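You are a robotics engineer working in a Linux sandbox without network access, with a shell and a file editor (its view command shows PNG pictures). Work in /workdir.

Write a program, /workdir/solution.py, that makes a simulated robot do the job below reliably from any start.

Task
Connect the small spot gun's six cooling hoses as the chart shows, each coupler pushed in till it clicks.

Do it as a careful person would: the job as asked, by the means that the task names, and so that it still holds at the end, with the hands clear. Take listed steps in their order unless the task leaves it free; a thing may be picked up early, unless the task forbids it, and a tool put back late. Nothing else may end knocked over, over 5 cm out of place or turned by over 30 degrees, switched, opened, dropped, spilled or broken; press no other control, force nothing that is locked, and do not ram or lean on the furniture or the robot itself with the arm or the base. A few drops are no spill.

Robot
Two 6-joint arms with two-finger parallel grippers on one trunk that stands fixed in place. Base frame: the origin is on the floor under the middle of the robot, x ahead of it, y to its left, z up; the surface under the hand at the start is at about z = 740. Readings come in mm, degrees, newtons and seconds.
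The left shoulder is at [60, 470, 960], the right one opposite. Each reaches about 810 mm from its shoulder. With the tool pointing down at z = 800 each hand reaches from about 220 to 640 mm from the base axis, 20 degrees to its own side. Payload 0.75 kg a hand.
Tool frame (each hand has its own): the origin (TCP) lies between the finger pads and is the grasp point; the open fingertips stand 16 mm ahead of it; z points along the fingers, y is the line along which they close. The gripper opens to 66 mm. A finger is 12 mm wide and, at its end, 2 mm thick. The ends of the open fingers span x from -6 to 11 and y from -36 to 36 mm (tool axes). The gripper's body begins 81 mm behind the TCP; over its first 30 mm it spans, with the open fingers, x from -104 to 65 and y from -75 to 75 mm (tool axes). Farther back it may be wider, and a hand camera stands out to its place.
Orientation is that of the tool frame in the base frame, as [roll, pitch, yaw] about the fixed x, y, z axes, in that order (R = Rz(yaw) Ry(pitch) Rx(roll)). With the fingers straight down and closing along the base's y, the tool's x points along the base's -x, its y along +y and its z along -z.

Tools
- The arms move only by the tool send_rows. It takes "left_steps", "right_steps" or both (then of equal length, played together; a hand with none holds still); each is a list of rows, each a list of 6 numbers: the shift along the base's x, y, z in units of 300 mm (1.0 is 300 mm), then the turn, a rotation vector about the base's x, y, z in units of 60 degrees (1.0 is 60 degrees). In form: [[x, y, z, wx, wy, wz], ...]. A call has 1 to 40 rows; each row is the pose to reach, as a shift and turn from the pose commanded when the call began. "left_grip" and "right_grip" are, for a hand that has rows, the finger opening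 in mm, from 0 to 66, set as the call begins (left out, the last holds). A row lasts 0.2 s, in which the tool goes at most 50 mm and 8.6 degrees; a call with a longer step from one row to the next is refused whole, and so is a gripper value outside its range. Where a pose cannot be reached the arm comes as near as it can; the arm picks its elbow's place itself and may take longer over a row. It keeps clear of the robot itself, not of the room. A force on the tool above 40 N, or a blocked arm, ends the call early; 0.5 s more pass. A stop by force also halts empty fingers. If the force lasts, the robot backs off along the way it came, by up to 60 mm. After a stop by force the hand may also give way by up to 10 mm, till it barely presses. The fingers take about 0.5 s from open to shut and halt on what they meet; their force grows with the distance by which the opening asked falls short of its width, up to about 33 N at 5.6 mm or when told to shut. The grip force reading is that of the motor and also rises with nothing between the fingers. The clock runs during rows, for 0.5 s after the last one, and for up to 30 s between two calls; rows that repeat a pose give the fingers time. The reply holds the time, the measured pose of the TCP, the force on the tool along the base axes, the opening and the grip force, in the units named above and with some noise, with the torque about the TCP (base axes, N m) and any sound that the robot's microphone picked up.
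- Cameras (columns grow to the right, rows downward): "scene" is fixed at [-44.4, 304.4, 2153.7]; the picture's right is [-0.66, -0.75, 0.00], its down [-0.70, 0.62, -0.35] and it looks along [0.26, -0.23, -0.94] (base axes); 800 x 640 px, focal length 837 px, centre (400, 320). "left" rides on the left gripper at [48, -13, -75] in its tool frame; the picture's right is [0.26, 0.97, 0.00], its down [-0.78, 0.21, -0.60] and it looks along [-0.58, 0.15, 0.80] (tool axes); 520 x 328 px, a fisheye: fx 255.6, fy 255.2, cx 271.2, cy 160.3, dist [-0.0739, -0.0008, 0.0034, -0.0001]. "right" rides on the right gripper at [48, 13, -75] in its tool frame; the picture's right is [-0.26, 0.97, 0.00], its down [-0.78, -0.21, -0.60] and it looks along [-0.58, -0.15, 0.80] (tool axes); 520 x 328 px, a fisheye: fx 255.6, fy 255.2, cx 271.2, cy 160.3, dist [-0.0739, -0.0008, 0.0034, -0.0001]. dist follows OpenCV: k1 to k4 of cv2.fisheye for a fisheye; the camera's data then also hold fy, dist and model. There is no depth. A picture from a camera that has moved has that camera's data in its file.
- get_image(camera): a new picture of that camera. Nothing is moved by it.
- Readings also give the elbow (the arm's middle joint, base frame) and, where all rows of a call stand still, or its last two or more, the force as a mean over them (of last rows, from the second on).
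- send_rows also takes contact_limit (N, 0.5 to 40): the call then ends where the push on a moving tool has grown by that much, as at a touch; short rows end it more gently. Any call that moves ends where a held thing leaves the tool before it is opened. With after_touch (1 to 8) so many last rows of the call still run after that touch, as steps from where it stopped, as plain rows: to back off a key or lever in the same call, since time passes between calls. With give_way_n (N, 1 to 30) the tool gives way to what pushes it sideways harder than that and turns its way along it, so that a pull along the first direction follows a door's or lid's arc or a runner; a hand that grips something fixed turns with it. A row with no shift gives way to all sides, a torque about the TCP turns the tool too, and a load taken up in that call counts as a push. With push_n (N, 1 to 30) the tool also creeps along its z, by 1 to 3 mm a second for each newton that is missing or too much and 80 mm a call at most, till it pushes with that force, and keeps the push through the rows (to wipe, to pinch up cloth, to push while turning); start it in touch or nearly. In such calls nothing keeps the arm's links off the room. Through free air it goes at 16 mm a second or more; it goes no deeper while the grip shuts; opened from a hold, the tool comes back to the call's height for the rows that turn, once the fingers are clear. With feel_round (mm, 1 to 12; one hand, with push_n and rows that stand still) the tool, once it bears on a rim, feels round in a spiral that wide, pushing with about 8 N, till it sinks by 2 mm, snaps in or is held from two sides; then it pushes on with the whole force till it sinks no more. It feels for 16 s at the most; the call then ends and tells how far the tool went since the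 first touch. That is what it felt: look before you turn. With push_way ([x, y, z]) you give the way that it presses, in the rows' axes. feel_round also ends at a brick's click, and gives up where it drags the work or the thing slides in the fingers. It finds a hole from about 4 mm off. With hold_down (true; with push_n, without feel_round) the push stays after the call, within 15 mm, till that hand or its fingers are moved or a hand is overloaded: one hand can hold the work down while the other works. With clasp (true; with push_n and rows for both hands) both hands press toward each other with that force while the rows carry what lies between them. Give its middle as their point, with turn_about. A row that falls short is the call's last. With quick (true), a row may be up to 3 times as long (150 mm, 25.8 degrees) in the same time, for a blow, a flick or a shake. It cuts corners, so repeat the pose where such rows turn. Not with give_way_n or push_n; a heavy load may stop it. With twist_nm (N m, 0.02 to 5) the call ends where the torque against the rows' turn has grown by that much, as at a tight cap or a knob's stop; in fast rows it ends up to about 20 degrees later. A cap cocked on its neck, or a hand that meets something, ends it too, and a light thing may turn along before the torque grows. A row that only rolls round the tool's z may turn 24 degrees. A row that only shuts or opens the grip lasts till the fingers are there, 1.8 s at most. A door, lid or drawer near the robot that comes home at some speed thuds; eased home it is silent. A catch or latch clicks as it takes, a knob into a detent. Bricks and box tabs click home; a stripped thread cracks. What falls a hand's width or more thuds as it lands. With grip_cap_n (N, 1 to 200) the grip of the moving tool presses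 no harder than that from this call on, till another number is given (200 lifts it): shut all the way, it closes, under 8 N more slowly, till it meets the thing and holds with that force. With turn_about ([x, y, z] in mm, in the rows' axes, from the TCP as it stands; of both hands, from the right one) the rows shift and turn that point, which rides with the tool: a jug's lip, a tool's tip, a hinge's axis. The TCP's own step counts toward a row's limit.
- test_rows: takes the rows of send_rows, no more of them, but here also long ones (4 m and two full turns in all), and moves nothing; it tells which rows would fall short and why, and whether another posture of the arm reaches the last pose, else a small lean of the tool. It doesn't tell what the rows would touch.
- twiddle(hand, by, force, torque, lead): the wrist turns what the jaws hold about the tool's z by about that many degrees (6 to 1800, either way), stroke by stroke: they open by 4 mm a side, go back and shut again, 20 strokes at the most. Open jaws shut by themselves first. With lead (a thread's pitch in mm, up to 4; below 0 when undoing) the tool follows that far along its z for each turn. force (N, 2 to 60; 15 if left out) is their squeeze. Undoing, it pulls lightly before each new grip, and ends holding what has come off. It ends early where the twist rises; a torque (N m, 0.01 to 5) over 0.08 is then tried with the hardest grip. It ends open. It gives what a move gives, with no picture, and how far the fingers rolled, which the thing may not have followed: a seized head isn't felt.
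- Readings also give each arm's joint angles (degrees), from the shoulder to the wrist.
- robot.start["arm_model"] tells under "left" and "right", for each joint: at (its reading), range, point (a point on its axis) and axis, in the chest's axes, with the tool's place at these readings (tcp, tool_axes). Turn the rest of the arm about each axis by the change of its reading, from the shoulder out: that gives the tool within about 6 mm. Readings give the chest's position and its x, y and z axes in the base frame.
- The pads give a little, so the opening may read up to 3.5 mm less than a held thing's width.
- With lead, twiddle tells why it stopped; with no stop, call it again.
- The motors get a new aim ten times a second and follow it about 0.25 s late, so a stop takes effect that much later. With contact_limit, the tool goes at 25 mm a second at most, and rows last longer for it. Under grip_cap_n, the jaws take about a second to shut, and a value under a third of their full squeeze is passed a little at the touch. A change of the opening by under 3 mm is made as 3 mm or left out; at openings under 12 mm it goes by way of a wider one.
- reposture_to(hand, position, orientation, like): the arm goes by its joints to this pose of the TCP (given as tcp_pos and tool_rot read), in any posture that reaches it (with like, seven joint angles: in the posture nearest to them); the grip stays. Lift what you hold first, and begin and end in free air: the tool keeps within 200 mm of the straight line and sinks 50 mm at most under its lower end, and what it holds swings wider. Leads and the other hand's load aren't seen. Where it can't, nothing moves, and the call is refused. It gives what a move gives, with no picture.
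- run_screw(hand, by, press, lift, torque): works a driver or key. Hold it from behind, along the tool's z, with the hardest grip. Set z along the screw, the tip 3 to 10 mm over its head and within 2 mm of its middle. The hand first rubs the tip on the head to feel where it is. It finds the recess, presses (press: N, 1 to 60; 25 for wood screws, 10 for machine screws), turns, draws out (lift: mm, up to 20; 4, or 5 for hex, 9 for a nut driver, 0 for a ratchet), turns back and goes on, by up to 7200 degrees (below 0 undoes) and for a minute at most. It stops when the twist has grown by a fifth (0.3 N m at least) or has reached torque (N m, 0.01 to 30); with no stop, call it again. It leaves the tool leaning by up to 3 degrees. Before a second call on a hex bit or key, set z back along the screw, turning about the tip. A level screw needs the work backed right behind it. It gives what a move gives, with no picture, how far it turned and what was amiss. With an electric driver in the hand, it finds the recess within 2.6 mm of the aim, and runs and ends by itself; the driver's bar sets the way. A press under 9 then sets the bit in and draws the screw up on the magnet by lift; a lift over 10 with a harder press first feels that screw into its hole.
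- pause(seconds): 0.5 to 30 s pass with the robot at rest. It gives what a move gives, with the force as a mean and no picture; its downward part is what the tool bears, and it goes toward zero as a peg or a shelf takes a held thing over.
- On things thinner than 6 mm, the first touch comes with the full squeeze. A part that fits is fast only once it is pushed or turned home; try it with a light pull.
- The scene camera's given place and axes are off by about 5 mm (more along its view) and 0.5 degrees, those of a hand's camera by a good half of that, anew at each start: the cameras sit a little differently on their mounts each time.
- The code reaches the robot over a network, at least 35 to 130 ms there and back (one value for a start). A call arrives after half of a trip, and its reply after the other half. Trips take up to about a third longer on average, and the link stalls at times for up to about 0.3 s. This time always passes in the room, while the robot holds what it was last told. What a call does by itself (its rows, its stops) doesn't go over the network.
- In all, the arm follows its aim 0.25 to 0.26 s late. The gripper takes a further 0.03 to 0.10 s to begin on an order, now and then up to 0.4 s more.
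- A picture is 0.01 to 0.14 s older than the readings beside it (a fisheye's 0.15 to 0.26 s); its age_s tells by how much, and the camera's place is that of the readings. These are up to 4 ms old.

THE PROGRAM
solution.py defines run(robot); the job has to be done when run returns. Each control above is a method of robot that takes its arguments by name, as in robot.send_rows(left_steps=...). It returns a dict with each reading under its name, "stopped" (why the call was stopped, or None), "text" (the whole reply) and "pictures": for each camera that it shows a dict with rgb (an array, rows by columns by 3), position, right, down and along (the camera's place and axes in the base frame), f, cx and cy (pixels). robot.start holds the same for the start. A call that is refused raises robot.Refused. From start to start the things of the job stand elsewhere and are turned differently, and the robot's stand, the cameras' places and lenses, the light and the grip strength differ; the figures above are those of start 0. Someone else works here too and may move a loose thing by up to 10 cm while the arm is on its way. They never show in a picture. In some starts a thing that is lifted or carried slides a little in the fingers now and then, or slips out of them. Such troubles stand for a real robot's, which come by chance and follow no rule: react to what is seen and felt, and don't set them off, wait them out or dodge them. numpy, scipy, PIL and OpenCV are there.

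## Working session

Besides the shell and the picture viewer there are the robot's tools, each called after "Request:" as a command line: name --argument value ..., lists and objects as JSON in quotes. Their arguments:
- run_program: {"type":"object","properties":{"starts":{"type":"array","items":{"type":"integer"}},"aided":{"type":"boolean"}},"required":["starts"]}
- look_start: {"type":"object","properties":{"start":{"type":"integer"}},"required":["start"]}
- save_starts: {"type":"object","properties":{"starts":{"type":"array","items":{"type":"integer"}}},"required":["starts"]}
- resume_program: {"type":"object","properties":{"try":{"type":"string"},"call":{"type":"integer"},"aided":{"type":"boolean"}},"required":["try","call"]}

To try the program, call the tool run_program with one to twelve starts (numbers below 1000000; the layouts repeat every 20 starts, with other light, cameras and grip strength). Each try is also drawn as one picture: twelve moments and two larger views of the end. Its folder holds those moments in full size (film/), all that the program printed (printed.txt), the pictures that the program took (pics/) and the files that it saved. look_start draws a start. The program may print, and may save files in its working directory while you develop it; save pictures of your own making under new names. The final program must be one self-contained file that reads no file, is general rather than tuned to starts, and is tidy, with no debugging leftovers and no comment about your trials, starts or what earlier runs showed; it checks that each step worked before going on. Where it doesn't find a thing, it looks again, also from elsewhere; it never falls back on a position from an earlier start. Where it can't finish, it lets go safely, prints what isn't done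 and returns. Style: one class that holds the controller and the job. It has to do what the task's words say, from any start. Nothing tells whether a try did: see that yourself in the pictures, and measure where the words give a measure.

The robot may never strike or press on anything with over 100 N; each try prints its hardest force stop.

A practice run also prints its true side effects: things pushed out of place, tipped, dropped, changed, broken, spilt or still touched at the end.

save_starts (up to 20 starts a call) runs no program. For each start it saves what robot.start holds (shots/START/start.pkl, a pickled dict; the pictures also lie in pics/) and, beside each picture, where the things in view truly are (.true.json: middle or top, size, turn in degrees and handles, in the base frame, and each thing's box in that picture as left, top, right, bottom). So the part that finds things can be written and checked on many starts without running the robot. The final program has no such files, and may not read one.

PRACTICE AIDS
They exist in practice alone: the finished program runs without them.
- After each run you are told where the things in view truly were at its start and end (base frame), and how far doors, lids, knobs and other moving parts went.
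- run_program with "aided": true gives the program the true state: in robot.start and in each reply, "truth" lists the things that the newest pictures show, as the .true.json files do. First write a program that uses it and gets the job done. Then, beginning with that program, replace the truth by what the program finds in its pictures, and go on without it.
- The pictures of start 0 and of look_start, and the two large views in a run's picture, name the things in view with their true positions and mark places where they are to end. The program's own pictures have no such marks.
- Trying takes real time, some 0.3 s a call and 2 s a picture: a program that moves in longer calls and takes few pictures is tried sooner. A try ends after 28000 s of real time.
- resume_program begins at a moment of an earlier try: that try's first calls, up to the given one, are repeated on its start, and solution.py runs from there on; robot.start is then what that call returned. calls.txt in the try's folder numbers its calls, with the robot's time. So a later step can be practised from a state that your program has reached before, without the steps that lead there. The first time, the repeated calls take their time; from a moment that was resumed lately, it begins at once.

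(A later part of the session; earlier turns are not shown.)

```bash
cd /workdir && wc -l main.py && sed -n 1,420p main.py
```

```text
1439 main.py
"""Connects the spot gun's six cooling hoses as its chart shows.

The scene camera finds the gun and traces the hoses. One coupler at a time is then picked up and
pushed into its socket, guided by the camera of the hand that holds it. Lengths are in mm, angles in
degrees, and poses are 4 x 4 matrices in the base frame.
"""
import itertools
from collections import namedtuple
from functools import partial, reduce
from operator import itemgetter

import cv2
import numpy as np
from numpy.linalg import inv, norm
from scipy.spatial import KDTree
from scipy.spatial.transform import Rotation as Rot

EX, EY, EZ = np.eye(3)
HANDS = ('left', 'right')

# The chart: the two sockets of each hose, the left one first.
CHART = {'blue': ['A1', '2C', '3E'], 'red': ['B4', '5D', '6F']}
PAIRS = [pair for pairs in CHART.values() for pair in pairs]
COLOUR = {name: colour for colour, pairs in CHART.items() for name in ''.join(pairs)}
PARTNER = {a: b for pair in PAIRS for a, b in (pair, pair[::-1])}

# The gun's frame lies in the mouth of socket 1, with x into the socket and z up.
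SOCKET_Y = dict(zip('AB123456CDEF', (166, 130, 0, -36, -72, -108, -144, -180, -245, -281, -374, -410)))
BORE_RADIUS, LABEL = 4.9, np.array([7.5, 0, 25.2])
GUN_BOXES = [((7, 130), (45, 250), (-24, 80)), ((7, 130), (-430, 45), (-22, 42)), ((70, 130), (-430, 45), (42, 85)),
             ((0, 7), (-420, 176), (-10, 10)), ((20, 130), (-400, 200), (-62, -22))]
TABLE_EDGE_X, TABLE_EDGE_Y = -297, 359

# In the base frame: the robot's own deck, which the grippers must keep out of, and the heights of things.
DECK = ((-1000, 179), (-1000, 1000), (0, 841))
TABLE_Z, HOSE_Z, LYING_Z, SOCKET_Z = 740, 744.5, 748.5, 802
DRAG_Z, CARRY_Z, SWING_Z, TRAVEL_Z = 774, 852, 905, 930

# A coupler's frame lies in the middle of its body, with x toward its tip. Parts: from, to, radius, surface.
NOTHING, TINT, BRASS, STEEL = range(4)
COUPLER = [(-31, -25, 4.5, TINT), (-25, -15, 5.6, STEEL), (-15, 7, 8.5, TINT), (7, 14, 8.5, BRASS),
           (14, 15, 8.2, TINT), (15, 29, 4.0, BRASS)]
TIP, SEATED, STUB, HOSE_LENGTH, TRACE_STEP = 29, -15, 27, 446, 5
LINKS, SPRINGINESS = 20, 500  # a hose as a chain from coupler to coupler; its stiffness over a coupler's friction

# In the tool's frame, with a finger's y counted from its pad: the finger's end as its camera sees it, and cross
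# sections of fingers and gripper (z, least x, greatest x, greatest y).
FINGER_RIDGE, FINGER_TIP, FINGER_HEEL, FINGER_BACK = np.array(
    [[10.0, 9.1, 6.8], [8.3, .8, 19.4], [-1.7, .3, 18.1], [-8.7, 2.3, -.9]])
FINGER_SECTIONS = [(19.4, -2, 8.5, 2.5), (6.8, -6, 10, 9), (-6, -10, 11, 10), (-20, -13, 13, 14), (-34, -18, 15, 20),
                   (-48, -23, 20, 25), (-64, -28, 27, 28)]
BODY_SECTIONS = [(-68, 30, 65, 32), (-81, -40, 15, 75), (-81, -104, 65, 28), (-140, -45, 45, 45)]
LOOK_OPENING, GRASP_OPENING = 44, 26

# Ways to hold a thing: tilt back over the hose, lean to the side, and turn about the vertical.
PLUG_GRIPS = list(itertools.product((20, 28, 12), (0, -10, 10, -20, 20), [0]))
SHIFT_GRIPS = list(itertools.product((20, 0), (0, -12, 12, -24, 24, -35, 35), (0, 180)))

# Pushes on a coupler in newtons, each with the depth that its tip must have reached before.
PUSHES = [(1, -9), (4, -9), (8, 1), (13, 6), (30, 7), (13, 7), (38, 7), (13, 7), (46, 7), (13, 7), (56, 7)]
PULLS = (13, 19, 26, 13, 33, 13, 40, 13, 48, 13, 56)

UPPER_ARM, FOREARM, HAND_LENGTH = 305.9, 300, 200
TOOL_IN_WRIST = np.column_stack([-EZ, EY, EX])
JOINT_RANGE = np.array([[-120, 10.5, 20, -120, 10, -168], [120, 175, 160, 120, 121, 168]])
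DEAD_BAND = np.array([.14, 1.0, .33, .1, .22, .1])
STIFFNESS = np.array([220, 265, 227, 110, 110, 110])  # N m per radian

CHANNELS = {'red': (1, -2, .3), 'blue': (-.7, -.6, 1), 'brass': (.2, .8, -1), 'light': (.33, .33, .33)}

End = namedtuple('End', 'pose score socket')
Hose = namedtuple('Hose', 'colour shape ends doubt')
Trail = namedtuple('Trail', 'at yaw cost length parent sparse')
Edges = namedtuple('Edges', 'points along brighter channels')
Grasp = namedtuple('Grasp', 'hand colour thing on_hose held way_out seat')
Plan = namedtuple('Plan', 'cost grasp socket goal')


# Geometry

def unit(v):
    return v / np.maximum(norm(v, axis=-1, keepdims=True), 1e-12)


def turn(rotvec):
    return Rot.from_rotvec(rotvec, degrees=True).as_matrix()


def rotvec(R):
    return Rot.from_matrix(R[..., :3, :3]).as_rotvec(degrees=True)


def pose(position=(0, 0, 0), rotation=np.eye(3)):
    T = np.tile(np.eye(4), np.shape(position)[:-1] + (1, 1))
    T[..., :3, :3], T[..., :3, 3] = rotation, position
    return T


def rolled(angle):
    return pose(rotation=turn(angle * EX))


def raised(T, height):
    return pose(np.maximum(T[..., :3, 3], [-np.inf, -np.inf, height]), T[..., :3, :3])


def apply(T, points):
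    return np.asarray(points, float) @ T[:3, :3].T + T[:3, 3]


def heading(yaw, pitch=0):
    yaw, pitch = np.broadcast_arrays(np.radians(yaw), np.radians(pitch))
    return np.stack([np.cos(yaw) * np.cos(pitch), np.sin(yaw) * np.cos(pitch), np.sin(pitch)], -1)


def axes_along(yaw, pitch=0):
    return np.stack([heading(yaw, pitch), heading(yaw + 90), heading(yaw, pitch + 90)], -1)


def level_pose(position, yaw):
    return pose(position, axes_along(yaw))


def bearing(v):
    return np.degrees(np.arctan2(v[..., 1], v[..., 0]))


def wrap(angle):
    return (angle + 180) % 360 - 180


def lattice(*axes):
    return np.stack(np.meshgrid(*axes, indexing='ij'), -1).reshape(-1, len(axes)).astype(float)


def span(reach, step):
    return np.arange(-round(reach / step), round(reach / step) + 1) * step


def excess(value, limit):
    return np.maximum(value - limit, 0)


def ranked(costs, count=20):
    """The indices of the least costs, the very least first."""
    return np.unravel_index(np.argsort(costs, None)[:count], costs.shape)


def resample(line, links):
    along = np.r_[0, norm(np.diff(line, axis=0), axis=1).cumsum()]
    return np.column_stack([np.interp(np.linspace(0, along[-1], links + 1), along, column) for column in line.T])


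def box_distance(points, boxes):
    """How far each point lies outside the nearest box."""
    columns = np.moveaxis(points, -1, 0).astype(np.float32, order='C')
    return reduce(np.minimum, (reduce(np.maximum, (np.maximum(low - c, c - high) for c, (low, high) in zip(columns, box)))
                               for box in boxes))


# Arms

def joints_at(shoulder, T):
    """Waist, upper arm, elbow and the three wrist angles that put the tool at T."""
    wrist = T[..., :3, 3] - HAND_LENGTH * T[..., :3, 2] - shoulder
    reach = norm(wrist, axis=-1)
    slope = np.degrees(np.arcsin(wrist[..., 2] / reach))
    up, down = (np.degrees(np.arccos(np.clip((a * a + reach ** 2 - b * b) / (2 * a * reach), -1, 1)))
                for a, b in ((UPPER_ARM, FOREARM), (FOREARM, UPPER_ARM)))
    M = axes_along(bearing(wrist), slope - down).swapaxes(-1, -2) @ T[..., :3, :3] @ TOOL_IN_WRIST.T
    hand = np.degrees([np.arctan2(M[..., 1, 0], -M[..., 2, 0]), np.arccos(np.clip(M[..., 0, 0], -1, 1)),
                       np.arctan2(M[..., 0, 1], M[..., 0, 2])])
    return np.stack([bearing(wrist), slope + up, up + down, *hand], -1)


def tool_at(shoulder, q):
    waist, upper, lower = q[..., 0], q[..., 1], q[..., 1] - q[..., 2]
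    R = axes_along(waist, lower) @ Rot.from_euler('XYX', q[..., 3:], degrees=True).as_matrix() @ TOOL_IN_WRIST
    wrist = shoulder + UPPER_ARM * heading(waist, upper) + FOREARM * heading(waist, lower)
    return pose(wrist + HAND_LENGTH * R[..., 2], R)


def tool_yaw(shoulder, T):
    """The tool's yaw, counted through the range of the wrist."""
    waist = bearing(T[..., :3, 3] - HAND_LENGTH * T[..., :3, 2] - shoulder)
    return waist + wrap(bearing(T[..., :3, 1]) - 90 - waist)


def route(shoulder, poses, stride=28):
    """Closely spaced tool poses on the straight lines from the first pose through the others."""
    legs = []
    for A, B in zip(poses, poses[1:]):
        spin = (tool_yaw(shoulder, B) - tool_yaw(shoulder, A)) * EZ
        rest, shift = rotvec(turn(-spin) @ B[:3, :3] @ A[:3, :3].T), (B - A)[:3, 3]
        count = int(max(norm(shift) / stride, (norm(spin) + norm(rest)) / 5)) + 1
        k = np.arange(1, count + 1)[:, None] / count
        legs.append(pose(A[:3, 3] + k * shift, turn(k * spin) @ turn(k * rest) @ A[:3, :3]))
    return np.concatenate(legs)


def strain(q):
    """Cost of an arm's posture: it grows near the joints' limits, and steeply beyond them."""
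    beyond = np.maximum(JOINT_RANGE[0] - q, q - JOINT_RANGE[1])
    return .4 * excess(40, q[..., 2]) + .3 * excess(25, q[..., 4]) + 8 * excess(beyond, -1.5).sum(-1)


def holding(tilt, lean=0, flip=0, on_hose=False):
    """Pose of the tool in the frame of the thing that it holds, as deep as the table allows at that lean."""
    R, lean = turn(-tilt * EY) @ np.diag([-1, 1, -1]), np.radians(abs(lean))
    depth = (4 - 5 * np.sin(lean) if on_hose else 7.3 - 9 * np.sin(lean)) / np.cos(lean)
    return level_pose((0, 0, 0), flip) @ pose([-4.5, 0, -depth] - R @ (FINGER_TIP * [1, 0, 1]), R)


def taking(things, grips, on_hose=False):
    """Poses of the tool that take each lying thing with each grip."""
    return things[..., None, :, :] @ [rolled(grip[1]) @ holding(*grip, on_hose) for grip in grips]


def hovering(tool):
    return tool @ pose([12, 0, -50])


def gripper_points(tools, opening):
    """Points on the gripper at each pose, nine to a cross section."""
    sections = [(z, low, high, y + opening / 2) for z, low, high, y in FINGER_SECTIONS] + BODY_SECTIONS
    points = np.vstack([lattice(np.linspace(low, high, 3), (-y, 0, y), [z]) for z, low, high, y in sections])
    return points @ tools[..., :3, :3].swapaxes(-1, -2) + tools[..., None, :3, 3]


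# Hoses

def hose_from(colour, ends, path, doubt):
    """A hose by its traced path; an end that isn't seen is put where the path leads."""
    if len(ends) < 2:
        yaw = bearing(path[-1] - path[-4])
        ends = [ends[0], End(level_pose(path[-1] * [1, 1, 0] + STUB * heading(yaw) + LYING_Z * EZ, yaw), 0, None)]
    return Hose(colour, resample(np.vstack([ends[0].pose[:3, 3], path, ends[1].pose[:3, 3]]), LINKS), ends, doubt)


def reverse(hose):
    return hose._replace(shape=hose.shape[::-1], ends=hose.ends[::-1])


def seats(hose):
    return {end.socket for end in hose.ends if end.socket}


def astray(hose, plugged):
    """Whether a hose sits in a socket that it can't stay in: its other end has gone, or must go, to a wrong one."""
    a, b = (end.socket for end in hose.ends)
    return bool(a) and b != PARTNER[a] and bool(b or PARTNER[a] in plugged)


def loop_depth(pair, points):
    """How deep points of the gun's frame lie within the loop that a hose makes between a pair of sockets."""
    left, right = (SOCKET_Y[name] for name in pair)
    aside = abs(2 * points[..., 1] - left - right) / (left - right + 20)
    return points[..., 0] + 278 - .3 * (left - right) - 100 * aside ** 3


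def crowd_of(hoses):
    """A search tree of points along the hoses and their couplers, and in the room below them."""
    coupler = np.vstack([lattice((-12, -4, 4, 10), (-4, 4), [4]), lattice((18, 25), [0], [0])])
    points = np.vstack([np.empty((0, 3))] + [resample(hose.shape, 5 * LINKS) for hose in hoses]
                       + [apply(end.pose, coupler) for hose in hoses for end in hose.ends])
    points = np.vstack([points - drop * EZ for drop in range(0, 70, 6)])
    return KDTree(points[points[:, 2] > TABLE_Z - 2])


def dragged(hose, nodes, ways, released, aloft=False):
    """Where a hose comes to lie when each of these nodes is led along its way (x, y, turn).

    The hose is taken for a level elastic rod that rubs on the table with its couplers alone, unless it is held
    aloft. Its state is the place of its first node and the angles of its links.
    """
    count, links, anchored = len(nodes), np.diff(hose.shape[:, :2], axis=0), bool(hose.ends[0].socket)
    lengths = .985 * norm(links, axis=1)
    rest = np.r_[hose.shape[0, :2], np.unwrap(np.radians(bearing(links)))]
    marks = np.column_stack([np.zeros(count), np.full(count, LINKS), nodes])
    levers = lengths * (marks[..., None] > np.arange(LINKS))
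    one = np.eye(LINKS + 2)
    bends, gripped = np.diff(one[2:], axis=0), one[2 + np.minimum(nodes, LINKS - 1)]
    springs = SPRINGINESS * bends.T @ bends
    state = np.tile(rest, (count, 1))

    def directions(quarters=0):
        return heading(np.degrees(state[:, 2:]) + 90 * quarters)[..., :2]

    def places():
        return state[:, None, :2] + levers @ directions()

    stages = [(a + k * (b - a), True) for a, b in zip(ways, ways[1:]) for k in (.25, .5, .75, 1)]
    for aim, held in stages + [(ways[-1], not released)] * 4:
        goal, slid = places(), np.full((count, 3), 10.)
        goal[:, 2] = aim[:, :2]
        turned = rest + gripped * np.radians(aim[:, 2:])
        clamps = 100 * SPRINGINESS * (held * gripped + anchored * one[2])
        drags = clamps + .01 * SPRINGINESS * one[2:].sum(0)
        for _ in range(4):
            grips = np.repeat([1, not (aloft and held), 0] / np.maximum(slid, .1) + [10 * anchored, 0, 10 * held], 2, 1)
            J = np.concatenate([np.tile(np.eye(2), (count, 3, 1, 1)),
                                levers[:, :, None] * directions(1).swapaxes(1, 2)[:, None]], -1).reshape(count, 6, -1)
            pulls = J.swapaxes(1, 2) * grips[:, None]
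            load = pulls @ (goal - places()).reshape(count, 6, 1) + (clamps * (turned - state) - state @ springs)[..., None]
            state = state + np.linalg.solve(pulls @ J + springs + drags[:, None] * one, load)[..., 0]
            slid = norm(places() - goal, axis=-1)
    flat = np.concatenate([state[:, None, :2], lengths[:, None] * directions()], 1).cumsum(1)
    return np.dstack([flat, np.full((count, LINKS + 1), LYING_Z)])


def link_yaws(shapes):
    return np.unwrap(bearing(np.diff(shapes, axis=-2)) % 360, period=360)


def winding(shapes, seat, name):
    """The yaw of a hose's last end, counted from where it has to point in that socket to leave a plain loop."""
    yaw = link_yaws(shapes)[..., -1]
    return yaw - 360 * (SOCKET_Y[name] < SOCKET_Y[seat]) if seat else wrap(yaw)


# Pictures

def pixels(pic, points):
    x, y, z = np.moveaxis((points - pic['position']) @ np.transpose([pic['right'], pic['down'], pic['along']]), -1, 0)
    if pic.get('model') == 'fisheye':
        r = np.maximum(np.hypot(x, y), 1e-9)
        t = np.arctan2(r, z)
        scale = t * np.polyval([*pic['dist'][::-1], 1], t * t) / r
    else:
        scale = 1 / np.maximum(z, 1e-6)
    return np.stack([pic['f'] * x * scale + pic['cx'], pic.get('fy', pic['f']) * y * scale + pic['cy']], -1)


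def carried(pic, T):
    """The picture with its camera's place and axes moved by T."""
    axes = {axis: T[:3, :3] @ pic[axis] for axis in ('right', 'down', 'along')}
    return dict(pic, position=apply(T, pic['position']), maps=None, **axes)


def in_picture(pic, uv):
    return ((uv > 1) & (uv < np.array(pic['rgb'].shape[1::-1]) - 2)).all(-1)


def sample(image, uv):
    flat = uv.reshape(-1, 2).astype(np.float32)
    padded = np.concatenate([flat, np.zeros((512 - len(flat) % 512, 2), np.float32)]).reshape(-1, 512, 2)
    values = cv2.remap(image, padded, None, cv2.INTER_LINEAR, borderMode=cv2.BORDER_REPLICATE)
    return values.reshape((-1,) + image.shape[2:])[:len(flat)].reshape(uv.shape[:-1] + image.shape[2:])


def colour_maps(pic):
    """How red, blue, brassy and dark each pixel is (0 to 1), with the table taken as white."""
    if not pic.get('maps'):
        rgb = pic['rgb'].astype(np.float32)
        uv = pixels(pic, lattice(np.arange(200, 520, 5), np.arange(-500, 500, 5), [TABLE_Z]))
        table = sample(rgb, uv[in_picture(pic, uv)])
        white = np.median(table[table.min(1) >= .7 * np.percentile(table.min(1), 85)], 0)
        r, g, b = np.moveaxis(rgb / white, -1, 0)
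        maps = dict(red=(r - g - abs(g - b)) / .65, blue=(b - np.maximum(r, g)) / .52,
                    brass=(np.minimum(r, g) - b - np.maximum(r - g - .25, 0)) / .35,
                    dark=(.45 - np.maximum.reduce([r, g, b])) / .1)
        pic['maps'] = {name: np.clip(m, 0, 1) for name, m in maps.items()}
    return pic['maps']


def seen(pic, name, points):
    """A colour map's values where the picture shows these points."""
    uv = pixels(pic, points)
    return sample(colour_maps(pic)[name], uv) * in_picture(pic, uv)


# The scene camera's view

def find_gun(pic):
    """Pose of the gun by its row of sockets and labels, and how well these fit."""
    def scores(places):
        total = 0
        for name, offset in SOCKET_Y.items():
            at = np.column_stack([places[:, :2], np.full(len(places), SOCKET_Z)]) + offset * heading(places[:, 2] + 90)
            for shift, weight in (((0, -7, 0), 1), ((0, 7, 0), 1), ((3, 0, 10), 1), ((0, 0, -8), 1),
                                  ((0, -18, 0), -2), ((0, 18, 0), -2)):
                total = total + weight * seen(pic, 'brass', at + shift)
            total = total + sum(seen(pic, COLOUR[name], at + LABEL + side * EY) for side in (-8, 8))
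        return total / (4 * len(SOCKET_Y))

    coarse = lattice(np.arange(400, 660, 4), np.arange(-100, 350, 4), span(9, 1.5))
    fine = coarse[scores(coarse).argmax()] + lattice(span(5, .5), span(4, .5), span(1.5, .25))
    score = scores(fine)
    x, y, yaw = fine[score.argmax()]
    return level_pose([x, y, SOCKET_Z], yaw), score.max()


def socket_pose(gun, name):
    return gun @ pose(SOCKET_Y[name] * EY)


def blank_gun(pic, gun):
    """Clears the gun out of the colour maps, and adds maps of all that may hide a hose."""
    maps = colour_maps(pic)
    cover = np.zeros_like(maps['red'])
    for ys, top in (((45, 250), 80), ((-428, 45), 42)):
        corners = pixels(pic, apply(gun, np.vstack([lattice([0], ys, [-12]), lattice([8, 400], ys, [-20, top])])))
        cv2.fillConvexPoly(cover, cv2.convexHull(corners.round().astype(np.int32)), 1)
    for name in ('red', 'blue', 'brass'):
        maps[name] *= 1 - cover
    for colour, other in itertools.permutations(CHART):
        maps['over ' + colour] = cv2.dilate(np.maximum.reduce([cover, maps[other], maps['brass'], maps['dark']]),
                                            np.ones((3, 3)))


def coupler_scores(pic, colour, places):
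    """How well a lying coupler fits at each (x, y, yaw)."""
    centre = np.column_stack([places[:, :2], np.full(len(places), LYING_Z)])
    axis, side = heading(places[:, 2]), heading(places[:, 2] + 90)

    def mean(name, along, across):
        return np.mean([seen(pic, name, centre + s * axis + t * side) for s in along for t in across], 0)

    body = mean(colour, (-12, -4, 3), (-6, 0, 6)) - .3 * mean(colour, (-10, 0), (-12, 12))
    brass = (mean('brass', (11,), (-5, 0, 5)) + 2 * mean('brass', (19, 25), (-1.5, 1.5))) / 3
```

```bash
cd /workdir && sed -n 420,900p main.py
```

```text
    brass = (mean('brass', (11,), (-5, 0, 5)) + 2 * mean('brass', (19, 25), (-1.5, 1.5))) / 3
    neck = mean(colour, (-30, -35), (-2, 2)) - mean(colour, (-21, -19), (-2, 2))
    return np.minimum(.4 * body + .35 * brass + .25 * neck, 2 * np.minimum(body, brass))


def find_couplers(pic, colour, seated):
    """What looks like a lying coupler of that colour, apart from the seated ones."""
    spots = lattice(np.arange(130, 660, 2.5), np.arange(-620, 620, 2.5), [LYING_Z])
    spots = spots[seen(pic, colour, spots) > .5]
    around = np.vstack([radius * heading(np.arange(0, 360, 15)) for radius in (11, 22)])
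    spots = spots[seen(pic, 'brass', spots[:, None] + around).max(1) > .35]
    for end in seated:
        spots = spots[norm(pixels(pic, spots) - pixels(pic, end.pose[:3, 3]), axis=1) > 7]
    places = np.column_stack([np.repeat(spots[:, :2], 36, 0), np.tile(np.arange(0, 360, 10), len(spots))])
    scores, found = coupler_scores(pic, colour, places), []
    while len(found) < 9 - len(seated) and scores.max(initial=0) > .4:
        near = places[scores.argmax()] + lattice(span(2, .5), span(2, .5), span(9, 1.5))
        fine = coupler_scores(pic, colour, near)
        x, y, yaw = near[fine.argmax()]
        found.append(End(level_pose([x, y, LYING_Z], yaw), fine.max(), None))
        scores[norm(places[:, :2] - (x, y), axis=1) < 13] = 0
    return found


def hose_height(distance):
    """Height of a hose at that distance from a seated coupler."""
    k = min(max(distance, 0) / 170, 1)
    return SOCKET_Z - (SOCKET_Z - HOSE_Z) * k * k * (3 - 2 * k)


def follow(pic, colour, end):
    """The likeliest courses of a hose from one of its ends, as a tree of places; the last is the best at full length."""
    turns = np.array([-22, -13, -7, -3, 0, 3, 7, 13, 22])
    at, yaw = apply(end.pose, [-STUB * EX]), bearing(-end.pose[None, :3, 0])
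    cost, bend = np.zeros(1), np.zeros(1)
    steps, earlier = [(at, yaw, cost, [0], [-1])], 0
    for length in range(TRACE_STEP, HOSE_LENGTH, TRACE_STEP):
        z, count = hose_height(length if end.socket else np.inf), len(at)
        parent, change = np.repeat(np.arange(count), len(turns)), np.tile(turns, count)
        yaw = yaw[parent] + change
        at = at[parent] + heading(yaw) * np.sqrt(TRACE_STEP ** 2 - (z - at[0, 2]) ** 2)
        at[:, 2] = z
        cut = seen(pic, colour, at + np.array([-7, -2.2, 2.2, 7])[:, None, None] * heading(yaw + 90))
        ridge = (cut[1] + cut[2]) / 4 + np.maximum(cut[1] - cut[0], cut[2] - cut[3]) / 2
        misfit = 1 - np.maximum(ridge, .5 * seen(pic, 'over ' + colour, at))
        cost = cost[parent] + 2 * misfit ** 2 + (change / 16) ** 2 + ((change - bend[parent]) / 12) ** 2
        width = 900 if length < .6 * HOSE_LENGTH else 200 if length + TRACE_STEP < HOSE_LENGTH else 1
        alive = cheapest(np.column_stack([at[:, :2] / 1.5, yaw / 4]), cost)[:width]
        at, yaw, cost, bend = at[alive], yaw[alive], cost[alive], .6 * bend[parent[alive]] + .4 * change[alive]
        steps.append((at, yaw, cost, [length] * len(alive), earlier + parent[alive]))
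        earlier += count
    at, yaw, cost, length, parent = map(np.concatenate, zip(*steps))
    return Trail(at, yaw, cost, length, parent, cheapest(np.column_stack([at[:, :2] / 4, length / 10]), cost))


def cheapest(cells, costs):
    """The index of the cheapest item in each cell of a unit grid, in the order of their costs."""
    order = np.argsort(costs)
    return order[np.sort(np.unique(cells[order].astype(int) @ [1, 10 ** 4, 10 ** 8], return_index=True)[1])]


def course(trail, i):
    """The points that lead to a trail's i-th place."""
    chain = [i]
    while trail.parent[chain[-1]] >= 0:
        chain.append(trail.parent[chain[-1]])
    return trail.at[chain[::-1]]


def join(ahead, back, slack, kinked):
    """Cost and points of the best hose of about the right length in which the courses from two ends meet.

    A hose that rears up looks shorter than it is, and kinked.
    """
    def marks(trail, facing, reach):
        rows = trail.sparse if kinked else np.flatnonzero(abs(trail.length - HOSE_LENGTH / 2) <= reach)
        return rows, np.column_stack([trail.at[rows, :2] / 2.5, facing * 6 * (not kinked) * heading(trail.yaw[rows]),
                                      facing * (trail.length[rows] - HOSE_LENGTH / 2 + 15 * kinked) / slack])

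    (i, asked), (j, offered) = marks(ahead, 1, TRACE_STEP / 2), marks(back, -1, 3 * slack + TRACE_STEP)
    gaps, nearest = KDTree(np.c_[offered, np.sqrt(back.cost[j])]).query(np.c_[asked, 0 * i], distance_upper_bound=12)
    costs = ahead.cost[i] + gaps ** 2 + 18 * kinked
    best = costs.argmin()
    return costs[best], np.vstack([course(ahead, i[best]), course(back, j[nearest[best] % len(j)])[-2::-1]])


def possible_hoses(pic, colour, ends, plugged, known):
    """Hoses between any two ends or from one alone, best first: cost, the ends' numbers, and the hose.

    A hose is the likelier for lying or sitting where a known hose did, and for joining the sockets that it should.
    """
    trails, options = [follow(pic, colour, end) for end in ends], []
    for i, j in itertools.combinations_with_replacement(range(len(ends)), 2):
        if i == j:
            misfit, path = trails[i].cost[-1] + 6, course(trails[i], -1)
        else:
            slack = 5 + 6 * (bool(ends[i].socket) + bool(ends[j].socket))
            misfit, path = min(join(trails[i], trails[j], slack, False), join(trails[i], trails[j], 25, True),
                               key=itemgetter(0))
        if misfit < np.inf:
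            joined = sorted({i, j})
            hose = hose_from(colour, [ends[k] for k in joined], path, misfit)
            stayed = any(norm(hose.shape - old.shape[::way], axis=1).max() < 18 for old in known for way in (1, -1))
            settled = len(seats(hose)) == 2 and seats(hose) in map(seats, known)
            merit = (sum(30 * (ends[k].score - .4) for k in joined) + 5 * stayed + 15 * settled
                     - 14 * astray(hose, plugged))
            options.append((misfit - merit, joined, hose))
    DEBUG_TRACE(ends, sorted(options, key=itemgetter(0)))  #D
    return sorted(options, key=itemgetter(0))[:40]


def trace_hoses(pic, colour, gun, plugged, known):
    """The likeliest ways to read the picture as the hoses of that colour, best first: cost and hoses.

    A good reading accounts for all seated couplers and for all that has the colour, and for nothing twice.
    """
    seated = [End(socket_pose(gun, name) @ pose(SEATED * EX), 1, name) for name in plugged if COLOUR[name] == colour]
    options = possible_hoses(pic, colour, seated + find_couplers(pic, colour, seated), plugged, known)
    shapes = [hose.shape for *_, hose in options]
    spots = apply(gun, lattice(np.arange(TABLE_EDGE_X, 40, 4), np.arange(-560, TABLE_EDGE_Y, 4), [HOSE_Z - SOCKET_Z]))
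    spots = pixels(pic, spots[seen(pic, colour, spots) > .6])
    gaps = np.array([KDTree(pixels(pic, resample(shape, 200))).query(spots)[0] for shape in shapes] + [99 + spots[:, 0]])
    marks = [resample(shape, 2 * LINKS)[:, :2] for shape in shapes]
    shared = np.array([(KDTree(resample(shape, 200)[:, :2]).query(marks)[0] < 4).sum(1) for shape in shapes])
    readings = []
    for count in range(len(CHART[colour]) + 1):
        for chosen in itertools.combinations(range(len(options)), count):
            used = [j for k in chosen for j in options[k][1]]
            if len(set(used)) == len(used):
                unexplained = gaps[[*chosen, -1]].min(0) > 6.5
                twice = sum(.5 * shared[pair] + 3 * excess(shared[pair], 24) for pair in itertools.combinations(chosen, 2))
                missing = 30 * (len(CHART[colour]) - count) + 100 * len(set(range(len(seated))) - set(used))
                hoses = [options[k][2]._replace(doubt=options[k][2].doubt + .3 * (gaps[k][unexplained] < 16).sum())
                         for k in chosen]
                readings.append((sum(options[k][0] for k in chosen) + .3 * unexplained.sum() + twice + missing, hoses))
    return sorted(readings, key=itemgetter(0))[:30]


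def covers(pic, upper, lower):
    """How surely one hose lies across another (0 to 1): where they cross, the upper one keeps its colour."""
    def roughness(hose, other):
        line = resample(hose.shape, 250)
        near = KDTree(resample(other.shape, 250)[:, :2]).query(line[1:, :2])[0] < 7
        lanes = line + np.array([-2, 0, 2])[:, None, None] * heading(bearing(np.gradient(line, axis=0)) + 90)
        colours = sample(pic['rgb'].astype(np.float32), pixels(pic, lanes))
        return norm(np.diff(colours, axis=1), axis=-1).mean(0)[near].sum()

    a, b = roughness(upper, lower), roughness(lower, upper)
    return np.clip(4 * (b - a) / (a + b + 1), 0, 1)


def occupied(pic, gun, name):
    """Whether a coupler is seen in that socket."""
    body = apply(socket_pose(gun, name), lattice((-26, -22, -18, -14), (-5, 0, 5), [0]))
    return seen(pic, COLOUR[name], body).mean() > .3


# The hand cameras' view

def register(scene, pic, centre, offset):
    """The offset from the scene picture's frame to a hand picture's around a point, and how well they match."""
    def patch(picture, middle, reach):
        spots = middle + lattice(span(reach, 2), span(reach, 2), [0])
        shown = in_picture(picture, pixels(picture, spots)) * (1 - seen(picture, 'dark', spots))
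        maps = np.stack([seen(picture, name, spots) for name in ('red', 'blue', 'brass')] + [shown], -1)
        return cv2.GaussianBlur(maps.reshape(reach + 1, reach + 1, 4).astype(np.float32), (0, 0), 1.3)

    def overlay(a, b):
        return cv2.matchTemplate(np.ascontiguousarray(a), np.ascontiguousarray(b), cv2.TM_CCORR)

    near, far = patch(pic, centre + offset, 84), patch(scene, centre, 60)
    bell = np.exp(-.5 * (span(60, 2) / 30) ** 2).astype(np.float32)
    weighted = far[..., :3] * np.outer(bell, bell)[..., None]
    match = 2 * overlay(near[..., :3], weighted) / (
        overlay((near[..., :3] ** 2).sum(-1), np.outer(bell, bell))
        + overlay(near[..., 3], (far[..., :3] * weighted).sum(-1)) + 15)
    shifts = lattice(span(24, 2), span(24, 2), [0])
    best = (match.ravel() - (norm(shifts, axis=1) / 60) ** 2).argmax()
    return offset + shifts[best], match.ravel()[best]


def coupler_surface(eye, targets, margin=0):
    """What of a coupler the rays from eye through the targets meet first (the coupler's frame)."""
    d = targets - eye
    a, b = np.maximum((d[:, 1:] ** 2).sum(1), 1e-12), d[:, 1:] @ eye[1:]
    forward = np.where(abs(d[:, 0]) < 1e-9, 1e-9, d[:, 0])
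    nearest, met = np.full(len(d), np.inf), np.full(len(d), NOTHING)
    for start, stop, radius, surface in COUPLER:
        square = b * b - a * (eye[1:] @ eye[1:] - (radius + margin) ** 2)
        root = np.sqrt(np.maximum(square, 0))
        faces = np.array([start - margin - eye[0], stop + margin - eye[0]])[:, None] / forward
        enter, leave = np.maximum((-b - root) / a, faces.min(0)), np.minimum((-b + root) / a, faces.max(0))
        hit = (square > 0) & (enter < leave) & (enter < nearest)
        nearest[hit], met[hit] = enter[hit], surface
    return met


def radial(angle):
    return np.roll(heading(angle), 1, -1)


def flanks(eye, start, stop, radius):
    """Points on the two outlines of a cylinder along x, as seen from eye."""
    facing, spread = bearing(eye[1:]), np.degrees(np.arccos(min(radius / norm(eye[1:]), 1)))
    along = np.arange(start + 1, stop - .5, 1.5)[:, None] * EX
    return np.vstack([along + radius * radial(facing + side * spread) for side in (-1, 1)])


def coupler_edges(eye, colour):
    sides = np.vstack([flanks(eye, *part[:3]) for part in COUPLER[1:]])
    rims = np.vstack([s * EX + radius * radial(np.linspace(0, 360, int(radius * 4.5), endpoint=False)) for s, radius in
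                      ((-25, 4.5), (-25, 5.6), (-15, 5.6), (-15, 8.5), (7, 8.5), (14, 8.5), (28.5, 3.8))])
    points, along = np.vstack([sides, rims]), np.vstack([np.tile(EX, (len(sides), 1)), unit(np.cross(EX, rims))])
    across = unit(np.cross(along, points - eye))
    met = [coupler_surface(eye, points + k * across) for k in (-.9, -.15, .15, .9)]
    tint, brass = ((met[2] == surface) * 1 - (met[1] == surface) for surface in (TINT, BRASS))
    side = np.where(tint != 0, tint, brass)
    keep = (met[0] == met[1]) & (met[2] == met[3]) & (side != 0)
    return Edges(points[keep], along[keep], (across * side[:, None])[keep], np.where(tint != 0, colour, 'brass')[keep])


def hose_edges(eye, colour):
    points = flanks(eye, -14, 14, 4.1)
    return Edges(points, np.tile(EX, (len(points), 1)), points * [0, -1, -1], np.full(len(points), colour))


def finger_edges(opening):
    rows = [((a + k * (b - a) + opening / 2 * EY) * mirror, unit(b - a) * mirror, np.multiply(out, mirror), 'light')
            for mirror in ([1, 1, 1], [1, -1, 1])
            for a, b, out, count in ((FINGER_TIP, FINGER_RIDGE, [1, 0, 1], 10), (FINGER_TIP, FINGER_HEEL, [0, -1, 1], 6),
                                     (FINGER_HEEL, FINGER_BACK, [-1, -1, 0], 10))
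            for k in np.linspace(.15, .85, count)]
    return Edges(*map(np.array, zip(*rows)))


def socket_edges(name, plugged, reach):
    """Outlines of the labels and of the empty bores within reach of a socket, in that socket's frame."""
    rows = []
    for other, y in SOCKET_Y.items():
        centre = (y - SOCKET_Y[name]) * EY
        if norm(centre) <= reach:
            if other not in plugged:
                rows += [(centre + BORE_RADIUS * out, np.cross(EX, out), out, 'brass')
                         for out in radial(np.arange(0, 360, 18))]
            rows += [(centre + LABEL + side * half * out + k * run, run, -side * out, COLOUR[other])
                     for out, run, half, length in ((EY, EZ, 12, 8), (EZ, EY, 10, 10))
                     for side in (-1, 1) for k in np.linspace(-length, length, 7)]
    return Edges(*map(np.array, zip(*rows)))


def edge_pixels(pic, T, edges):
    """Pixels of the edge points, and the normals there toward the brighter side."""
    uv = pixels(pic, apply(T, edges.points))
    normal = unit(pixels(pic, apply(T, edges.points + .1 * edges.along)) - uv)[:, ::-1] * [1, -1]
    side = ((pixels(pic, apply(T, edges.points + .1 * edges.brighter)) - uv) * normal).sum(1)
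    return uv, normal * np.sign(side)[:, None]


def edge_rises(pic, edges, uv, normal, blur):
    """How much each edge's channel rises across it, with the edges at the pixels uv (..., edges, 2)."""
    rises = np.zeros(uv.shape[:-1], np.float32)
    for name in set(edges.channels):
        if (name, blur) not in pic:
            channel = pic['rgb'].astype(np.float32) @ np.float32(CHANNELS[name])
            pic[name, blur] = cv2.GaussianBlur(excess(channel, 0) if blur > 1 else channel, (0, 0), blur)
        these = edges.channels == name
        at, step = uv[..., these, :], max(blur, 1) * normal[these]
        rises[..., these] = sample(pic[name, blur], at + step) - sample(pic[name, blur], at - step)
    return rises * in_picture(pic, uv)


def search(pic, T, edges, doubt):
    """The pose near T, by random trials, at which the edges fit best; doubt is T's error along and about its axes."""
    rng, moves = np.random.default_rng(0), np.zeros((1, 6))
    edges = Edges(*(part[::1 + len(part) // 110] for part in edges))
    normal = edge_pixels(pic, T, edges)[1]
    for spread, blur, count in ((1, 4, 4000), (.35, 2.5, 1500), (.15, 1.5, 1000)):
        moves = rng.choice(moves, count) + spread * rng.normal(size=(count, 6)) * doubt
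        points = edges.points @ turn(moves[:, 3:]).transpose(0, 2, 1) + moves[:, None, :3]
        score = np.tanh(edge_rises(pic, edges, pixels(pic, apply(T, points)), normal, blur) / 40).sum(1)
        moves = moves[np.argsort(.3 * ((moves / doubt) ** 2).sum(1) - score)[:30]]
    return T @ pose(moves[0, :3], turn(moves[0, 3:]))


def fit(pic, guess, outline, doubt):
    """A thing's pose near the guess, its edges, and how well the picture bears out each of them (0 to 1)."""
    doubt = np.array(doubt, float)
    T = search(pic, guess, outline(guess), doubt)
    for reach in (4, 3, 2, 1.5, 1.5):
        edges = outline(T)
        uv, normal = edge_pixels(pic, T, edges)
        offsets = span(reach + .5, .25)
        rises = edge_rises(pic, edges, uv + offsets[:, None, None] * normal, normal, .7)
        peak = np.clip(rises.argmax(0), 1, len(offsets) - 2)
        a, b, c = (rises[peak + k, np.arange(len(uv))] for k in (-1, 0, 1))
        found = offsets[peak] + .25 * np.clip((a - c) / np.minimum(2 * (a - 2 * b + c), -1e-3), -.5, .5)
        weight = np.clip((b - 6) / 14, 0, 1) * (peak == rises.argmax(0))
        nudged = (pixels(pic, apply(T @ pose(e[:3], turn(e[3:])), edges.points)) for e in .01 * np.eye(6))
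        J = np.column_stack([((moved - uv) * normal).sum(1) / .01 for moved in nudged])
        off, step = np.r_[(inv(guess) @ T)[:3, 3], rotvec(inv(guess) @ T)], np.zeros(6)
        for scale in (reach, reach / 2, reach / 3, reach / 3):
            w = weight / (1 + ((found - J @ step) / scale) ** 2) ** 2
            step = np.linalg.solve(J.T @ (J * w[:, None]) + np.diag(doubt ** -2), J.T @ (w * found) - off / doubt ** 2)
        T = T @ pose(step[:3], turn(step[3:]))
    return T, edges, weight * (abs(found - J @ step) < .9)


def fit_thing(pic, guess, colour, on_hose, doubt):
    """Pose of a coupler or of a stretch of hose, and the share of its outline that is seen."""
    edges_from = hose_edges if on_hose else coupler_edges
    T, edges, support = fit(pic, guess, lambda T: edges_from(apply(inv(T), pic['position']), colour), doubt)
    DEBUG_FIT(pic, T, edges, support)  #D
    return T, support.mean()


def fit_socket(pic, guess, name, plugged, coupler, doubt, reach=170):
    """Pose of a socket, seen past the held coupler (if any), and the number of edge points that bear it out."""
    edges = socket_edges(name, plugged, reach)

    def outline(T):
        shown = in_picture(pic, pixels(pic, apply(T, edges.points)))
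        if coupler is not None:
            points = apply(inv(coupler) @ T, edges.points)
            shown &= coupler_surface(apply(inv(coupler), pic['position']), points, 1) == NOTHING
        return Edges(*(part[shown] for part in edges))

    T, used, support = fit(pic, guess, outline, doubt)
    DEBUG_FIT(pic, T, used, support)  #D
    return T, support.sum()


class HoseFitter:
    """Controls the arms and does the job."""

    def __init__(self, robot):
        self.robot, self.reading = robot, robot.start
        chest = np.array(robot.start['chest position'])
        self.shoulder = {hand: chest + robot.start['arm_model'][hand]['point'][1] for hand in HANDS}
        self.command = {hand: self.read_pose(hand) for hand in HANDS}
        self.side = {hand: np.zeros(6) for hand in HANDS}  # where each joint stands in its dead band, -1 to 1
        self.skew = {hand: pose() for hand in HANDS}  # from the tool's axes as they are read to the true ones
        self.camera_shift = {hand: np.zeros(3) for hand in HANDS}  # in the tool's frame
        self.offset = {hand: np.zeros(3) for hand in HANDS}  # from the scene camera's frame to the hand's
        self.gun_offset, self.gun_skew = {}, {}  # offset and skew as last seen at the sockets
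        self.gun = self.scene = None
        self.hoses, self.plugged, self.clicked = [], [], set()
        self.snapped = False
        self.failures, self.shifts = [], 0  # since the last coupler went in
        self.rng = np.random.default_rng(0)

    # Moving

    def read_pose(self, hand):
        angles = self.reading[hand + '_tool_rot']
        return pose(self.reading[hand + '_tcp_pos'], Rot.from_euler('xyz', angles, degrees=True).as_matrix())

    def tool(self, hand):
        return self.read_pose(hand) @ self.skew[hand]

    def joints(self, hand, tool):
        return joints_at(self.shoulder[hand], tool @ inv(self.skew[hand]))

    def sag(self, hand):
        """How far each joint's command lies ahead of the joint, friction apart."""
        lead = joints_at(self.shoulder[hand], self.command[hand]) - self.joints(hand, self.tool(hand))
        return wrap(lead) - self.side[hand] * DEAD_BAND

    def send(self, hand, poses, opening=None, **options):
        """Commands the poses as rows; tells whether they all ran."""
        if opening is not None:
            options[hand + '_grip'] = opening
        for first in range(0, len(poses), 40):
            rows, origin = poses[first:first + 40], self.command[hand]
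            steps = np.hstack([(rows - origin)[:, :3, 3] / 300, rotvec(rows @ inv(origin)) / 60])
            try:
                self.reading = self.robot.send_rows(**{hand + '_steps': steps.tolist()}, **options)
            except self.robot.Refused as refusal:
                print('REFUSED', refusal)  #D
                return False
            self.command[hand] = rows[-1]
            self.snapped |= 'snap' in self.reading['text']
            DEBUG_SEND(self, hand)  #D
            if self.reading['stopped'] or 'out of reach' in self.reading['text']:
                self.command[hand], self.side[hand] = self.read_pose(hand), np.zeros(6)
                return False
        return True

    def go(self, hand, *poses, opening=None, gain=1, stride=28):
        """Moves the tool through the poses, leading each joint across the dead band of its friction."""
        start = previous = self.joints(hand, self.tool(hand))
        side, sag, aims = self.side[hand], self.sag(hand), []
        for q in self.joints(hand, route(self.shoulder[hand], [self.tool(hand), *poses], stride)):
            side = side + (np.sign(q - previous) - side) * np.minimum(abs(q - previous) / .1, 1)
            kept = np.exp(-(abs(q - start).max() / 30) ** 2)
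            aims.append(start + gain * (q - start) + kept * sag + side * DEAD_BAND)
            previous = q
        self.side[hand] = side
        return self.send(hand, tool_at(self.shoulder[hand], np.array(aims + aims[-1:] * (1 + (len(aims) > 3)))), opening)

    def grip(self, hand, opening, **options):
        self.send(hand, np.array([self.command[hand]] * 2), opening, **options)
        return self.reading[hand + '_width']

    def press(self, hand, tool, held, sag, force):
        """Aims at that pose of the tool and pushes with that force along the axis of the held coupler."""
        shoulder, coupler, q = self.shoulder[hand], tool @ inv(held), self.joints(hand, tool)
        nudged = tool_at(shoulder, q + .01 * np.eye(6)) @ self.skew[hand] @ inv(held)
        levers = (inv(coupler) @ nudged)[:, 0, 3] / np.radians(.01) / 1000
        self.side[hand] = np.sign(force) * np.tanh((self.joints(hand, coupler @ pose(3 * EX) @ held) - q) / .1)
        goal = tool_at(shoulder, q + sag + self.side[hand] * DEAD_BAND + np.degrees(force * levers / STIFFNESS))
        return self.send(hand, np.array([*route(shoulder, [self.command[hand], goal], 48 if force else 12), goal]))

    def parking(self, hand):
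        return pose(self.shoulder[hand] * [1, 1.15, 1] + [140, 0, 90], np.diag([-1, 1, -1]))

    def park(self, hand):
        """Withdraws the hand. If a hose holds it back, it goes down again, opens wider and turns out of the hose."""
        low = self.tool(hand)
        for twist in (0, 25, -25, 0):
            if self.go(hand, raised(self.tool(hand), TRAVEL_Z), self.parking(hand)):
                break
            self.go(hand, low, pose(low[:3, 3], turn(twist * EZ) @ low[:3, :3]), opening=LOOK_OPENING)

    def let_go(self, hand):
        self.grip(hand, GRASP_OPENING - 1)
        self.go(hand, self.tool(hand) @ pose(-40 * EZ), stride=15)

    # Looking

    def picture(self, camera):
        pic = self.robot.get_image(camera=camera)['pictures'][camera]
        if camera not in HANDS:
            return carried(pic, pose())
        return carried(pic, self.tool(camera) @ pose(self.camera_shift[camera]) @ inv(self.read_pose(camera)))

    def overview(self, camera):
        """A picture of the table and the gun, by the scene camera or from a hand that is held high."""
        if camera not in HANDS:
            return self.picture(camera)
        self.go(camera, pose(self.shoulder[camera] * [1, .35, 1] + [90, 0, 190]) @ holding(24), opening=66)
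        pic = self.picture(camera)
        self.park(camera)
        return pic

    def true_up(self, hand, name, socket):
        """Turns the tool's axes so that a socket that the hand has seen is square with the gun; returns that socket."""
        tool = self.tool(hand)
        fix = pose(tool[:3, 3], self.gun[:3, :3] @ socket[:3, :3].T) @ pose(-tool[:3, 3])
        self.skew[hand] = self.gun_skew[hand] = inv(self.read_pose(hand)) @ fix @ tool
        self.gun_offset[hand] = (fix @ socket - socket_pose(self.gun, name))[:3, 3]
        return fix @ socket

    def locate_gun(self):
        for _ in range(3):
            gun, score = find_gun(self.picture('scene'))
            print('gun', gun[:3, 3], bearing(gun[:3, 0]), score)  #D
            if score > .4:
                self.gun = gun
                return True
        return False

    def calibrate(self, hand):
        """Finds the camera's true place by the fingertips, and the gun as this hand sees it."""
        frames = []
        for name in ('B1A' if hand == 'left' else 'CD6'):
            socket = socket_pose(self.gun, name)
            view = socket @ pose([-95, 0, 35]) @ holding(20)
            for place in (pose(-60 * EX) @ raised(view, TRAVEL_Z), raised(view, TRAVEL_Z), view):
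                self.go(hand, place, opening=66)
                self.grip(hand, 66)
                pic, tool = self.picture(hand), self.tool(hand)
                frames.append(pic['rgb'])
            edges = finger_edges(self.reading[hand + '_width'])
            silhouette = dict(pic, rgb=np.maximum.reduce(frames))
            fingers, _, support = fit(silhouette, tool, lambda T: edges, [2.5, 2.5, 3.5, .01, .01, .01])
            DEBUG_FIT(silhouette, fingers, edges, support)  #D
            print(hand, 'fingers', apply(inv(tool), fingers[:3, 3]), support.mean().round(2))  #D
            if support.mean() < .6:
                continue
            self.camera_shift[hand] -= apply(inv(tool), fingers[:3, 3])
            pic['position'] += (tool - fingers)[:3, 3]
```

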